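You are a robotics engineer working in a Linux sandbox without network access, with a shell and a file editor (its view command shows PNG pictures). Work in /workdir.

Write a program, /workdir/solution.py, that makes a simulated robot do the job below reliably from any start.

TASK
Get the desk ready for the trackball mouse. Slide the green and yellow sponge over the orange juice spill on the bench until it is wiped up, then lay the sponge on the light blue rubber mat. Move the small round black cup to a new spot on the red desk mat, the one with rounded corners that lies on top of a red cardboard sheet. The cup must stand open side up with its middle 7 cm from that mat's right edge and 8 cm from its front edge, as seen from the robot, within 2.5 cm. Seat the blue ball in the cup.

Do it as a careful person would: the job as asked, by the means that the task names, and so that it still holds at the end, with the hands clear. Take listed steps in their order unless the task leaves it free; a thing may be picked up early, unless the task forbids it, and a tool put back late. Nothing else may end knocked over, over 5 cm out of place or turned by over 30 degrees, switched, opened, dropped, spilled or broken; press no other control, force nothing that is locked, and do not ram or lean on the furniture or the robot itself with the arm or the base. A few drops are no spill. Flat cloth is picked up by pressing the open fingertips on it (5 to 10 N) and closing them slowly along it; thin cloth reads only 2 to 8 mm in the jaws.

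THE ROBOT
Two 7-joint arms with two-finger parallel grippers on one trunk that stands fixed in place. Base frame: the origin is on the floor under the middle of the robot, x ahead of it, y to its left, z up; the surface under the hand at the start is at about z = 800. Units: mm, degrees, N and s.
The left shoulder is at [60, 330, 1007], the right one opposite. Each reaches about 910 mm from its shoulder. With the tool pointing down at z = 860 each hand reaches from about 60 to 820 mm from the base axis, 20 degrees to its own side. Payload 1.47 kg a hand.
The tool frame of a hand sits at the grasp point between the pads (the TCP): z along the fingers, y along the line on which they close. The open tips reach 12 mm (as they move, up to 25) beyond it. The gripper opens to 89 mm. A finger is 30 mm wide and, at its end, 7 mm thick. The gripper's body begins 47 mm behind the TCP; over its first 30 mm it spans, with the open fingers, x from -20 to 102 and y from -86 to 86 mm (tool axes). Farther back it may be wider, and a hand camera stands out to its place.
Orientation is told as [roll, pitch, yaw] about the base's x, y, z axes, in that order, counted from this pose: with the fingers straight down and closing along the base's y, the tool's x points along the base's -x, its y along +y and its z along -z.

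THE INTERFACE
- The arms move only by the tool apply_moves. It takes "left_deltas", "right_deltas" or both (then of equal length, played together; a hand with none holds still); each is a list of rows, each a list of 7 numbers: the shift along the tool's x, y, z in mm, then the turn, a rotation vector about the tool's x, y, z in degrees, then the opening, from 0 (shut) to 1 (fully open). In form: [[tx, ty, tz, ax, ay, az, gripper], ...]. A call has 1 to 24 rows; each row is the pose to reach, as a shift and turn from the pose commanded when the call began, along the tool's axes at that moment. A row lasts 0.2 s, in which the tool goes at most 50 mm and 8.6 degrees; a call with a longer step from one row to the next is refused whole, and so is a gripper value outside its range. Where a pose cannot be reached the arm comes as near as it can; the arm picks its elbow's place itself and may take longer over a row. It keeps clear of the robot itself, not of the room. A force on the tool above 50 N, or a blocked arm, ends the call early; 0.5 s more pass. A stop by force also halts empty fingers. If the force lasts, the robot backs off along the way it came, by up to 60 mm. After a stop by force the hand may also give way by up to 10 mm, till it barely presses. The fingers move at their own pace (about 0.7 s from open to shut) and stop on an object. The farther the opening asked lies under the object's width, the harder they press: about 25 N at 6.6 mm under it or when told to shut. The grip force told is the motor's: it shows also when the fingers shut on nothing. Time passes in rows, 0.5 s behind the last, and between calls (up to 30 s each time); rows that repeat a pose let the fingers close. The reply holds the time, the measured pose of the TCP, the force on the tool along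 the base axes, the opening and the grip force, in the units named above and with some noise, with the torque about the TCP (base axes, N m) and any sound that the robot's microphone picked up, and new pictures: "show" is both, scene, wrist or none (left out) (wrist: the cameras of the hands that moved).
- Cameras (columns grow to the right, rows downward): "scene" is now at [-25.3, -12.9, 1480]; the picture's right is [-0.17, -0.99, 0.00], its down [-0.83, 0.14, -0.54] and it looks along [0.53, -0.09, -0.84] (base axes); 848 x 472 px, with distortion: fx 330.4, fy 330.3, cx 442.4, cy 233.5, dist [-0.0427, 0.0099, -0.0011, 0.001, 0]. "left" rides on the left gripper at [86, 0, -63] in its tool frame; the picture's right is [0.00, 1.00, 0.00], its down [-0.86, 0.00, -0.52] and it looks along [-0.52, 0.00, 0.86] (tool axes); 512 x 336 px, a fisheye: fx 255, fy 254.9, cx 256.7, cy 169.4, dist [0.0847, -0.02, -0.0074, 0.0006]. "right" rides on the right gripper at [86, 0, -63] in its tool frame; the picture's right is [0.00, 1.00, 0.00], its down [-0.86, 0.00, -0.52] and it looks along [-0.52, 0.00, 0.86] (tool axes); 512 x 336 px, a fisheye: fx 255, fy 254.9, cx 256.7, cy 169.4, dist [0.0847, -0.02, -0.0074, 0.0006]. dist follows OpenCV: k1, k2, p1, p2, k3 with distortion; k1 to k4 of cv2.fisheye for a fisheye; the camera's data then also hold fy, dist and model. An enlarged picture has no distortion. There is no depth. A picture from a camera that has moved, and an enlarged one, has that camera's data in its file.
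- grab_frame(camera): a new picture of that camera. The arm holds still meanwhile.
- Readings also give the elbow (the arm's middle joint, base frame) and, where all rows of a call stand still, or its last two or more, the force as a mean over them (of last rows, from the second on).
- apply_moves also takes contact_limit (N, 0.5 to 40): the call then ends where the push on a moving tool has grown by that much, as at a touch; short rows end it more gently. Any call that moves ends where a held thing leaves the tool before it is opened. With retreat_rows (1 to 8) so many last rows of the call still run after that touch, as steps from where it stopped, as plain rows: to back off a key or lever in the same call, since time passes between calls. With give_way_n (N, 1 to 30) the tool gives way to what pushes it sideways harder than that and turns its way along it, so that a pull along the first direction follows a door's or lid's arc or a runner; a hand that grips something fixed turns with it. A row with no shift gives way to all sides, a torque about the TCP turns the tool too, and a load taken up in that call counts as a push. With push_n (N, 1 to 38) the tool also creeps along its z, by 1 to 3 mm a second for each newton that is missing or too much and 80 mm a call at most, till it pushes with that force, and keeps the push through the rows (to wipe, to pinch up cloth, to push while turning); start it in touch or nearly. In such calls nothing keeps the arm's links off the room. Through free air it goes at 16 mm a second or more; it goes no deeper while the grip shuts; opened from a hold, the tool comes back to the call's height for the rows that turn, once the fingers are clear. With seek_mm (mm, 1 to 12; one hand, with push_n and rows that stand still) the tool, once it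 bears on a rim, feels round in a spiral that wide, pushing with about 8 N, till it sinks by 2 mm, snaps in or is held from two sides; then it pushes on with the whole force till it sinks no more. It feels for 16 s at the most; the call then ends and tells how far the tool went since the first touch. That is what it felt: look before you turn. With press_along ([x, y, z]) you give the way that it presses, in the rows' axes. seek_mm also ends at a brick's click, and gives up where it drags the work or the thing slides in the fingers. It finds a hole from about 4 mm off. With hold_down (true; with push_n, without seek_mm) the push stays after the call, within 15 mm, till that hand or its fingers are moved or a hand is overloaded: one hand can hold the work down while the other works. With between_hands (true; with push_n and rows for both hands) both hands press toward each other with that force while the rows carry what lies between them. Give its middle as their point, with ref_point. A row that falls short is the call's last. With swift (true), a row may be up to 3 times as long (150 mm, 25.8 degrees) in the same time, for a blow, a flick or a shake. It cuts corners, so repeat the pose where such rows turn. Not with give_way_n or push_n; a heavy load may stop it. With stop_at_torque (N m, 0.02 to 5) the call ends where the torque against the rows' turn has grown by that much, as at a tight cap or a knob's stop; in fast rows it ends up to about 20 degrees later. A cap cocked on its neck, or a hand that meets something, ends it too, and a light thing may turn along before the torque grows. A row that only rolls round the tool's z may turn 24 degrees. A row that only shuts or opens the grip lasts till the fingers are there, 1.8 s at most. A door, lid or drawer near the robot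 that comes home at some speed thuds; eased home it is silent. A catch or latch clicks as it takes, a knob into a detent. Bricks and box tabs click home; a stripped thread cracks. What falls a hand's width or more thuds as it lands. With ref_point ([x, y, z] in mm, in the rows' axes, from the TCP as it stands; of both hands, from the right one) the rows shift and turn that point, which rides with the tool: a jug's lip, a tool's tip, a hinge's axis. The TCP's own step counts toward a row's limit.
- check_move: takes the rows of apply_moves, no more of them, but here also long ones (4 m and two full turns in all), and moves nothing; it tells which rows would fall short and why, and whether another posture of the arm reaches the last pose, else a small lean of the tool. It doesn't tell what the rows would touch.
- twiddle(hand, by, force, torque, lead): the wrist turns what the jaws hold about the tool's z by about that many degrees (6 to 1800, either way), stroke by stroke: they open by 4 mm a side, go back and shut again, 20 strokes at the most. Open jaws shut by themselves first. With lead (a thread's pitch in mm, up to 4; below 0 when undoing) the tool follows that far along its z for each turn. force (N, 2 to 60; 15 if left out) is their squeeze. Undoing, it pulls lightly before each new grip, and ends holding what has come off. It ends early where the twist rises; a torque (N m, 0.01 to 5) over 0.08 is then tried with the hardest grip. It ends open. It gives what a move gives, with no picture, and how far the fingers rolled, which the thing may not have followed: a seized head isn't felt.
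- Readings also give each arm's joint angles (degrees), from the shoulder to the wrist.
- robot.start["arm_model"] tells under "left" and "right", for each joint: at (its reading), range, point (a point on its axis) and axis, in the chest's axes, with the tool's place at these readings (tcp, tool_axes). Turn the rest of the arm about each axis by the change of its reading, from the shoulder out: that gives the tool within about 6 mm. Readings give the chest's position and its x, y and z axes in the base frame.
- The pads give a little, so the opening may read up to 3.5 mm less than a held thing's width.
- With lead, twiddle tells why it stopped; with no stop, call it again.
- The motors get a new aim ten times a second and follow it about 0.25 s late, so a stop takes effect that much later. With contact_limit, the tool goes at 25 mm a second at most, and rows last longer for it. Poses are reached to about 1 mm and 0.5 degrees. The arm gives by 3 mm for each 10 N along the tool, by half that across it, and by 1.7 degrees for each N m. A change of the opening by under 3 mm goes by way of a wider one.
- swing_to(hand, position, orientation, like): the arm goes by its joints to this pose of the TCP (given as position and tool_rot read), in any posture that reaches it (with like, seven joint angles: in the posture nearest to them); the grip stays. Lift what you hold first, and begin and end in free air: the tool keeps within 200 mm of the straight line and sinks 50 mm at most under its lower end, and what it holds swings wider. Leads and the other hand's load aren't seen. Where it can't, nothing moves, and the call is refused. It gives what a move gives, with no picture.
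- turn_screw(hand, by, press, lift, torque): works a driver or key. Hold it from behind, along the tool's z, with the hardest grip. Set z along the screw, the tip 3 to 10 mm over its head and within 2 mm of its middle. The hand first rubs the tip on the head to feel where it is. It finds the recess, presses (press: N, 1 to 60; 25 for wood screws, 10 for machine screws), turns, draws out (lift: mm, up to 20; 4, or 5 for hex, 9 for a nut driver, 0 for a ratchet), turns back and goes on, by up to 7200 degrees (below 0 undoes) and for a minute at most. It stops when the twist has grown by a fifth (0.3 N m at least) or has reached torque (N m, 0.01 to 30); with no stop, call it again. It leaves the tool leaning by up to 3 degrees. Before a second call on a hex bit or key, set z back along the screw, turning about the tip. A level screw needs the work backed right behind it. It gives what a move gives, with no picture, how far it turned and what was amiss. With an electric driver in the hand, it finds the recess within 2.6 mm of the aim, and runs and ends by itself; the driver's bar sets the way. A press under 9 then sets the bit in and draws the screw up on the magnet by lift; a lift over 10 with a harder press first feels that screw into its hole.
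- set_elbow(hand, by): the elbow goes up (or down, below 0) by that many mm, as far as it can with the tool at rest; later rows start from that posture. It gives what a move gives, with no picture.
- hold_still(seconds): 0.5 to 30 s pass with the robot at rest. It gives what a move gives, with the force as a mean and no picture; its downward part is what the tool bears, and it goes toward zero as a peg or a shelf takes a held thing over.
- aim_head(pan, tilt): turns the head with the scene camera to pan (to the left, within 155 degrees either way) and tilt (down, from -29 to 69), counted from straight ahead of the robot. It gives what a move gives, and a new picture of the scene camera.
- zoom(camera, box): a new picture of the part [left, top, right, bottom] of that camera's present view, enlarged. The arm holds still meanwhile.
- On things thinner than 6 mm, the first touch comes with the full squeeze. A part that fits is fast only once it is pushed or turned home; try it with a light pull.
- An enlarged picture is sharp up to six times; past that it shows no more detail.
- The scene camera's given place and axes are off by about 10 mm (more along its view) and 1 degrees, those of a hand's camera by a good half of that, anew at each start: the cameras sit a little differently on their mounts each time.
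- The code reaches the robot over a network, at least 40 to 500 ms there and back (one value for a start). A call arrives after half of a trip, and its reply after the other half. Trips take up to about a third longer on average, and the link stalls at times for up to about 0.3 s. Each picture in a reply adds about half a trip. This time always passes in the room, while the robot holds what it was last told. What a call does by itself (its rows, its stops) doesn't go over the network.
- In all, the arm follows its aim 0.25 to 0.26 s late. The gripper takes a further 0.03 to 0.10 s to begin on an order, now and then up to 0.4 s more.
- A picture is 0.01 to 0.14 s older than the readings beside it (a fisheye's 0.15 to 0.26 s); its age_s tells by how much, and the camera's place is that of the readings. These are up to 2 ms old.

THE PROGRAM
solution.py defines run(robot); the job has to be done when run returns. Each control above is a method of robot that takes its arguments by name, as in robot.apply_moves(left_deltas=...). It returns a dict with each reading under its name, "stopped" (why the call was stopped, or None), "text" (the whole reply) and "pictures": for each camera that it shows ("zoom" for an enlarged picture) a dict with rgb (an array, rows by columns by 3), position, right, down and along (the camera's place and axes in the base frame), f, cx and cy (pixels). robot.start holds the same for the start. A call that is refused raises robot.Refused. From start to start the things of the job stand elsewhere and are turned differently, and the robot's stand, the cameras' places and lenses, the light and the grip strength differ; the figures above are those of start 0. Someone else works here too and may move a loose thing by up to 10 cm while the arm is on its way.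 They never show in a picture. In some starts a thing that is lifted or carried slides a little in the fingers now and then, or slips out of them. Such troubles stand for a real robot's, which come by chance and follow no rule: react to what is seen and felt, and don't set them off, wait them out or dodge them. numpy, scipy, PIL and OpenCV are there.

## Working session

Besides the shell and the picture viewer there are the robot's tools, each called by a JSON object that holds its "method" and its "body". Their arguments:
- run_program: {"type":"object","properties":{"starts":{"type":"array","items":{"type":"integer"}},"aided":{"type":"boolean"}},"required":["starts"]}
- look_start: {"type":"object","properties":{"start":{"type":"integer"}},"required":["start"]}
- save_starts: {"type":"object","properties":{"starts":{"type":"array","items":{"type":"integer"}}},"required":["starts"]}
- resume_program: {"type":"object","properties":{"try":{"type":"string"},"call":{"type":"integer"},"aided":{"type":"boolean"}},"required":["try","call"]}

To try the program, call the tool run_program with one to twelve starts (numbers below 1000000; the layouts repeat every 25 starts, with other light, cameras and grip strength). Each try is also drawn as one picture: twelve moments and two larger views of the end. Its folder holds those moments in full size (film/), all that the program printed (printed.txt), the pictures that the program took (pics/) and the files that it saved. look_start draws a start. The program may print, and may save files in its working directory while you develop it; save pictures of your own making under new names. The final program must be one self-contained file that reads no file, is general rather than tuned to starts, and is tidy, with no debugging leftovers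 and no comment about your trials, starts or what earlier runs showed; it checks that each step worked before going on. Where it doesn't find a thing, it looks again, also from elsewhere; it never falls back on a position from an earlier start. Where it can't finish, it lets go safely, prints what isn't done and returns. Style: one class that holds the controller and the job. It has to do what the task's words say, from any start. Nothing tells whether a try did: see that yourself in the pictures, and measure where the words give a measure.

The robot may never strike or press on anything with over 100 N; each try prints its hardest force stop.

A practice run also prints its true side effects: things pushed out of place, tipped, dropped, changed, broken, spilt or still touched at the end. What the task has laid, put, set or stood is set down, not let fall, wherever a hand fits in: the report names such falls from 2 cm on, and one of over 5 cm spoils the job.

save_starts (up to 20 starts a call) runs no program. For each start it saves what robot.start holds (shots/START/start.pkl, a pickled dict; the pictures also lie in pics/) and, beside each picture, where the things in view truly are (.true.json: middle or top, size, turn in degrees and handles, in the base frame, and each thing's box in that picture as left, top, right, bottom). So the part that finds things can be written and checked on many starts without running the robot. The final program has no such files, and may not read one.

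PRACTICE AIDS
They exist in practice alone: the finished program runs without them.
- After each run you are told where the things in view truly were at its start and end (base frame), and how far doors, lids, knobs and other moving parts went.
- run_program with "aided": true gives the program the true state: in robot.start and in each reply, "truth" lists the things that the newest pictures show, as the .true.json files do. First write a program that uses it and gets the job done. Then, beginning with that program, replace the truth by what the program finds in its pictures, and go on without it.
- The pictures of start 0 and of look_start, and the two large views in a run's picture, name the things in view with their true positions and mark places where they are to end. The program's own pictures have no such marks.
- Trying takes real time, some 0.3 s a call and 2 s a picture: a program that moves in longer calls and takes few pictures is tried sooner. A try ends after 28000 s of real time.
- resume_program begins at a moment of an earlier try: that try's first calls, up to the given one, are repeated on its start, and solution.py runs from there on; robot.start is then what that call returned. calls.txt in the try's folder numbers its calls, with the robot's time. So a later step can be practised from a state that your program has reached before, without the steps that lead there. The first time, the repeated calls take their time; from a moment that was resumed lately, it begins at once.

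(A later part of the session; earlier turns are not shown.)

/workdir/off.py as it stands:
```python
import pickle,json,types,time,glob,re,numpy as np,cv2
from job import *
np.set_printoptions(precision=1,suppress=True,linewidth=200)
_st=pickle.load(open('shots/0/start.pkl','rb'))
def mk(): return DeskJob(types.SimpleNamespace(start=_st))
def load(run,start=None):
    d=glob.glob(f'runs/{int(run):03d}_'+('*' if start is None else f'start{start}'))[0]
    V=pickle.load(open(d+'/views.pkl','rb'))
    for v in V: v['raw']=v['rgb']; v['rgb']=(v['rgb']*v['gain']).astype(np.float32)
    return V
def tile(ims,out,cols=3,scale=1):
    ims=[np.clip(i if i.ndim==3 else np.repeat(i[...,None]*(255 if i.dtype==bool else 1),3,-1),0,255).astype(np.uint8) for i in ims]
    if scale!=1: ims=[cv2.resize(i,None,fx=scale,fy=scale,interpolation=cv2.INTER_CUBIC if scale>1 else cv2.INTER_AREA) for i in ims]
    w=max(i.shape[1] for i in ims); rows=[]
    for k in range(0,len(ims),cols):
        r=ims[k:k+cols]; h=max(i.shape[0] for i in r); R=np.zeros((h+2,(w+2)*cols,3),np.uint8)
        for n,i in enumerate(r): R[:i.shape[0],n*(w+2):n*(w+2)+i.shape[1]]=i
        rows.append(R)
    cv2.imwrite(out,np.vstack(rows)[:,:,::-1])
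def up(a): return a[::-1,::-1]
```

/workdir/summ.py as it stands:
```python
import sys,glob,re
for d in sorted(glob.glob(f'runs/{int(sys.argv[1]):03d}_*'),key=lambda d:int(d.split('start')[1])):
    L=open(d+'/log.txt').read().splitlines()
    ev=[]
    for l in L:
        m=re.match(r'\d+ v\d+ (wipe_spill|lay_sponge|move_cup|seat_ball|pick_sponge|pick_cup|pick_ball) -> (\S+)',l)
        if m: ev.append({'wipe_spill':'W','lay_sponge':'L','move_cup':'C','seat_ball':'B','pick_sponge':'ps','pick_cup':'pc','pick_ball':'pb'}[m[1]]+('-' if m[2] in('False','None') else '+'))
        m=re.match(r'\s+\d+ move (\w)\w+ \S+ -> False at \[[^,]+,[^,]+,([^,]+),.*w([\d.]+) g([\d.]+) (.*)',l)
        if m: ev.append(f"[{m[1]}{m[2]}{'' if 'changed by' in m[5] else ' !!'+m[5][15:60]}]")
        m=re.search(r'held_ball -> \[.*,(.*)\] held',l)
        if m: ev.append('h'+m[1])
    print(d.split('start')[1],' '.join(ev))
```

```bash
cd /workdir; python3 summ.py 8; grep -E "find_ball|locate_ball|find_sponge" runs/008_start14/log.txt | cut -c1-170 | head -20; cat > tmp/a.py <<'E'
import sys; sys.path.insert(0,'/workdir')
from off import *
ims=[];ims2=[]
for s in range(13,25):
    V=load(8,s); L=open(f'runs/008_start{s}/log.txt').read()
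    ks=[int(k) for k in re.findall(r'put_down v(\d+)',L)]
    ims.append(V[ks[0]]['raw'][100:,90:420]*1.3); ims2.append(V[ks[1]]['raw'][150:,130:380]*2.0)
tile(ims,'tmp/a.png',4); tile(ims2,'tmp/b.png',4,1.5)
E
python3 tmp/a.py
```

```text
13 ps+ [l835.8] W- W+ [l838.9] L- L+ pc+ [r831.] C- C+ C+ pb+ h16.3 h12.2 B- C+ B+ W+ L+ C+ C+ B+
14 ps+ [l836.3] W- W+ [l840.2] L- L+ pc+ [r831.4] C- C+ C+ pb+ h15. h15.5 B- C+ B+ W+ L+ C+ C+ B+
15 ps+ [l832.] W- W+ [l834.] L- L+ pc+ [r829.5] C- C+ C+ pb+ h15.6 h15.6 B- C+ B+ W+ L+ C+ C+ B+
16 ps+ [l833.3] W- W+ [l835.5] L- L+ pc+ [r831.5] C- C+ C+ pb+ h16.4 h17.5 B- C+ B+ W+ L+ C+ C+ B+
17 ps+ [l835.5] W- W+ [l838.5] L- L+ pc+ [r831.8] C- C+ C+ pb+ h18.8 h17.9 B- C+ B+ W+ L+ C+ C+ B+
18 ps+ [l833.5] W- W+ [l836.6] L- L+ pc+ [r830.6] C- C+ C+ pb+ h16.5 h16.9 B- C+ B+ W+ L+ C+ C+ B+
19 ps+ [l832.6] W- W+ [l835.3] L- L+ pc+ [r831.9] C- C+ C+ pb+ h15.9 h16.2 B- C+ B+ W+ L+ C+ C+ B+
20 ps+ [l835.5] W- W+ [l838.1] L- L+ pc+ [r832.] C- C+ C+ pb+ h17.4 h13.8 B- C+ B+ W+ L+ C+ C+ B+
21 ps+ [l833.6] W- W+ [l835.8] L- L+ pc+ [r831.5] C- C+ C+ pb+ h16.5 h16. B- C+ B+ W+ L+ C+ C+ B+
22 ps+ [l833.4] W- W+ [l835.8] L- L+ pc+ [r832.2] C- C+ C+ pb+ h16. h15.5 B- C+ B+ W+ L+ C+ C+ B+
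23 ps+ [l834.] W- W+ [l836.1] L- L+ pc+ [r832.1] C- C+ C+ pb+ h10.9 h15.7 B- C+ B+ W+ L+ C+ C+ B+
24 ps+ [l834.4] W- W+ [l836.8] L- L+ pc+ [r831.1] C- C+ C+ pb+ h15.4 h16.8 B- C+ B+ W+ L+ C+ C+ B+
38 v11 find_sponge -> ([292.3,155.3],129.09) 
38 v13 find_sponge -> ([292.4,155.4],129.47) 
46 v14 find_sponge -> ([292.4,156.1],129.94) 
58 v16 find_ball -> [402.4,-338.1,817.] 
115 v21 find_sponge -> ([609.,308.],180.00) 
152 v31 find_ball -> None 
155 v32 find_ball -> [402.3,-338.,817.] 
160 v34 find_ball -> [403.1,-339.5,817.] 
160 v34 find_ball -> [402.6,-339.5,817.] 
160 v34 locate_ball -> ([402.6,-339.5,817.],view) triangle=([402.6,-339.5,816.4],[402.6,-339.5,816.4])
166 v35 find_ball -> [402.9,-339.9,817.] 
189 v41 find_ball -> [693.9,-326.4,826.] 
189 v42 find_sponge -> ([609.,308.],0.00) 
189 v44 find_sponge -> ([609.,308.],0.00) 
194 v48 find_ball -> [693.8,-326.7,826.] 
```

View /workdir/tmp/a.png

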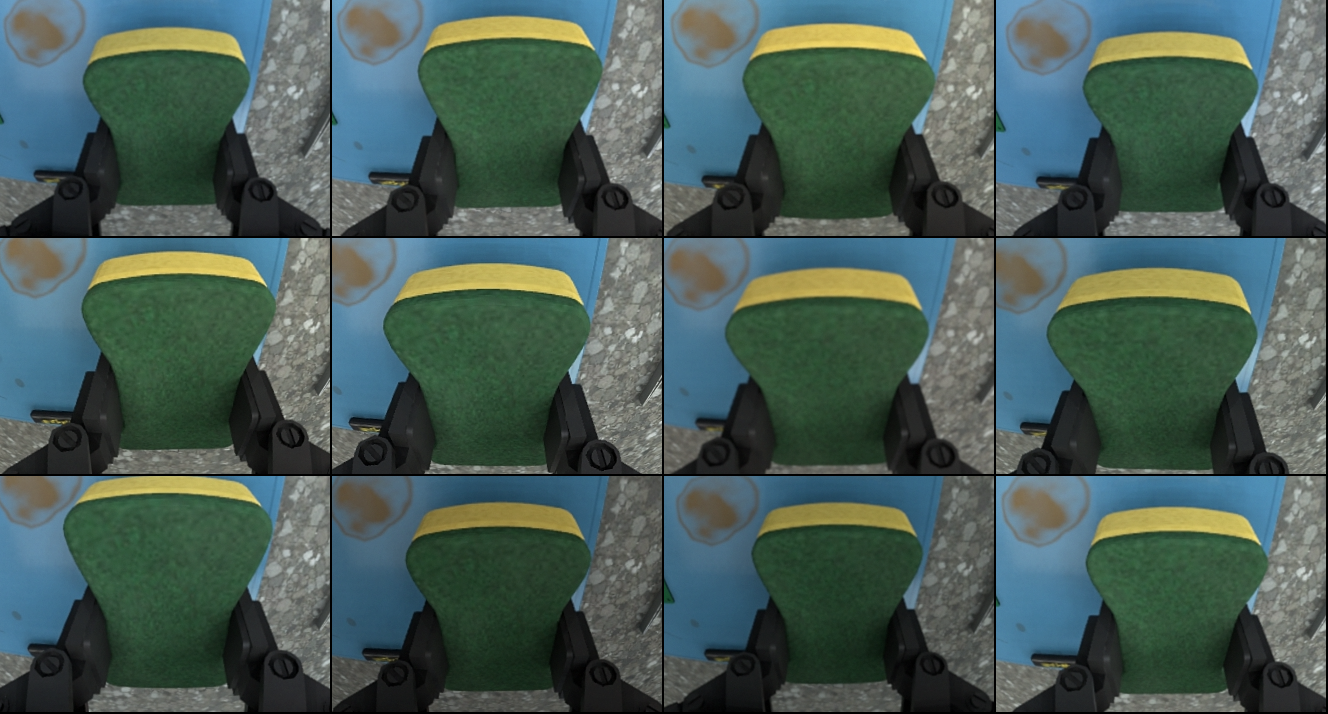

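View /workdir/tmp/b.png

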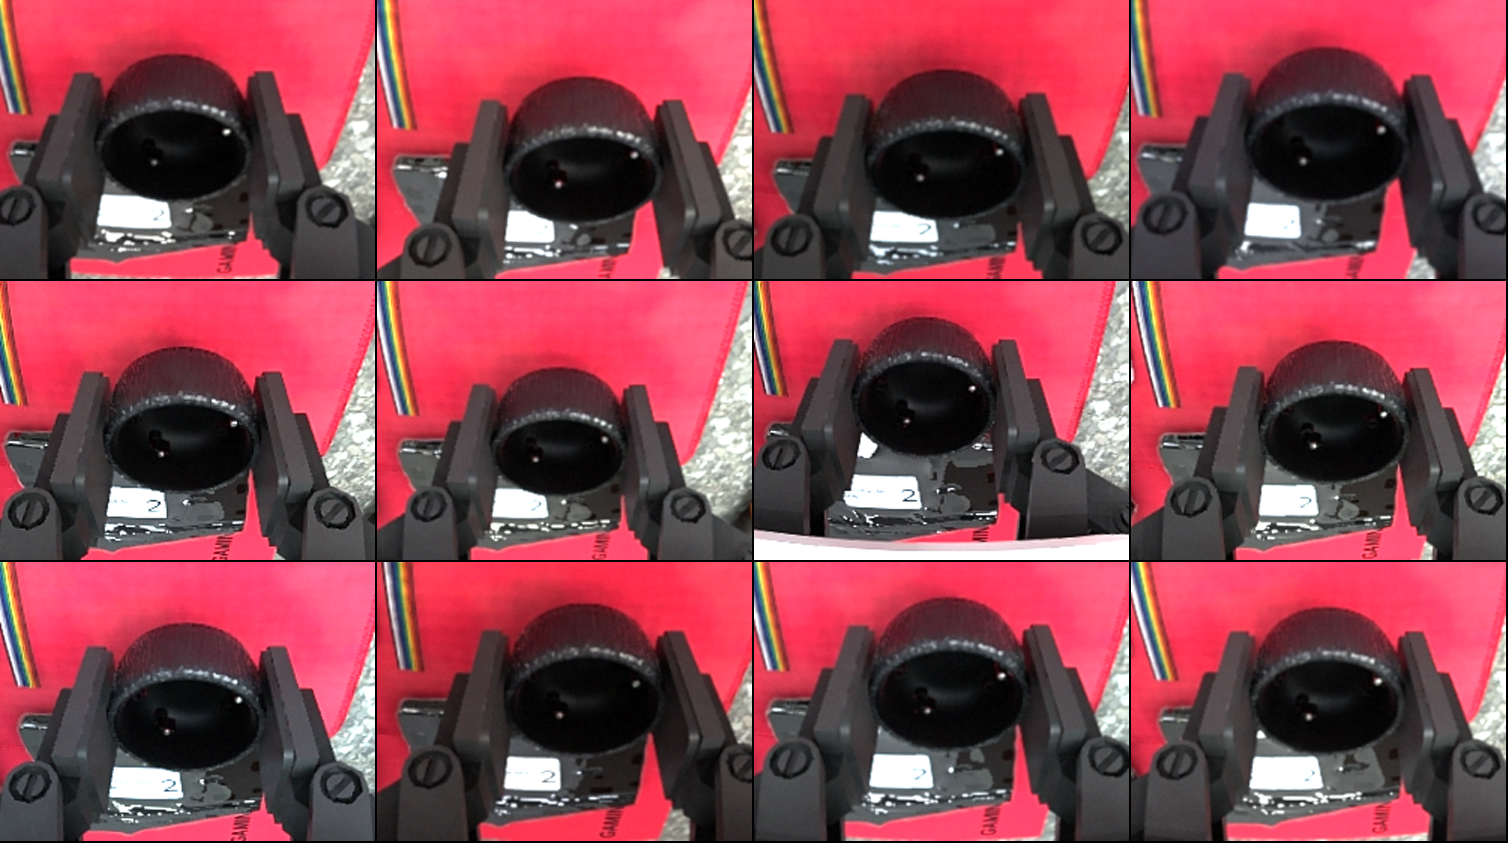

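```bash
cd /workdir && cat > tmp/a.py <<'E'
import sys; sys.path.insert(0,'/workdir')
from off import *
V=load(8,19); L=open(f'runs/008_start19/log.txt').read()
ks=[int(k) for k in re.findall(r'put_down v(\d+)',L)]
im=cv2.imread(sorted(glob.glob('runs/008_start19/film/*'))[9])[:,:,::-1]
tile([V[ks[1]]['raw']*1.2,V[ks[1]+1]['raw']*1.2,cv2.resize(im,None,fx=.7,fy=.7)],'tmp/a.png',3)
for k in (ks[1],ks[1]+1): print(V[k]['state']['right_joint angles'],V[k]['state']['right_elbow'],V[k]['cy'],V[k]['f'])
for s in (13,16,23):
    V=load(8,s); print(V[28]['state']['right_joint angles'],V[28]['cy'],V[28]['f'])
E
python3 tmp/a.py; for s in 13 14 15 16 17 18 19 20 21 22 23 24; do echo -n "$s: "; grep -E "find_sponge|find_ball -> \[|find_cup" runs/008_start$s/log.txt | awk '!seen[$3]++ {printf "%s %s ", $3, $5}'; grep -m1 locate_ball runs/008_start$s/log.txt | awk '{print $5}'; done
```

```text
[-0.2, 49.3, -6.2, 64.0, 5.8, 64.7, -6.7] [316.3, -335.1, 1159.4] 169.4 255.0
[3.3, 22.3, -7.8, 100.0, 5.0, 34.4, -3.3] [220.5, -327.4, 1258.0] 169.4 255.0
[-21.0, 42.6, 30.7, 80.4, -22.7, 63.3, 11.4] 169.4 255.0
[-6.0, 22.6, 2.5, 99.5, -1.1, 33.9, 0.3] 169.4 255.0
[-31.2, 15.0, 28.4, 112.4, -12.8, 30.7, 8.5] 169.4 255.0
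13: find_sponge ([417.7,51.3],68.20) find_ball [399.4,-321.,817.] find_cup [694.7,-134.6] ([399.4,-322.6,817.],view)
14: find_sponge ([292.3,155.3],129.09) find_ball [402.4,-338.1,817.] find_cup [692.3,-135.4] ([402.6,-339.5,817.],view)
15: find_sponge ([339.7,175.5],38.29) find_ball [375.4,-308.9,817.] find_cup [692.2,-134.3] ([375.2,-309.7,817.],view)
16: find_sponge ([424.,3.],116.57) find_ball [437.3,-445.,817.] find_cup [743.7,-184.7] ([437.9,-446.8,817.],view)
17: find_sponge ([332.8,208.2],151.70) find_ball [263.7,-303.2,817.] find_cup [692.9,-136.4] ([263.,-303.7,817.],view)
18: find_sponge ([320.1,151.4],64.89) find_ball [272.1,-260.3,817.] find_cup [694.5,-184.3] ([272.5,-260.8,817.],view)
19: find_sponge ([399.,-10.],180.00) find_ball [471.4,-348.9,817.] find_cup [742.6,-184.5] ([469.8,-350.2,817.],view)
20: find_sponge ([352.8,86.1],75.96) find_ball [333.9,-290.8,817.] find_cup [692.7,-135.] ([333.2,-291.7,817.],view)
21: find_sponge ([389.1,246.7],6.01) find_ball [348.1,-171.,817.] find_cup [693.2,-135.] ([347.4,-170.6,817.],view)
22: find_sponge ([292.,203.9],34.51) find_ball [426.7,-274.4,817.] find_cup [693.3,-133.8] ([426.6,-275.2,817.],view)
23: find_sponge ([273.2,-22.7],170.54) find_ball [322.,-421.,817.] find_cup [692.7,-185.4] ([322.8,-422.1,817.],view)
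24: find_sponge ([353.2,257.6],26.57) find_ball [314.7,-337.3,817.] find_cup [693.7,-83.6] ([314.7,-338.8,817.],view)
```

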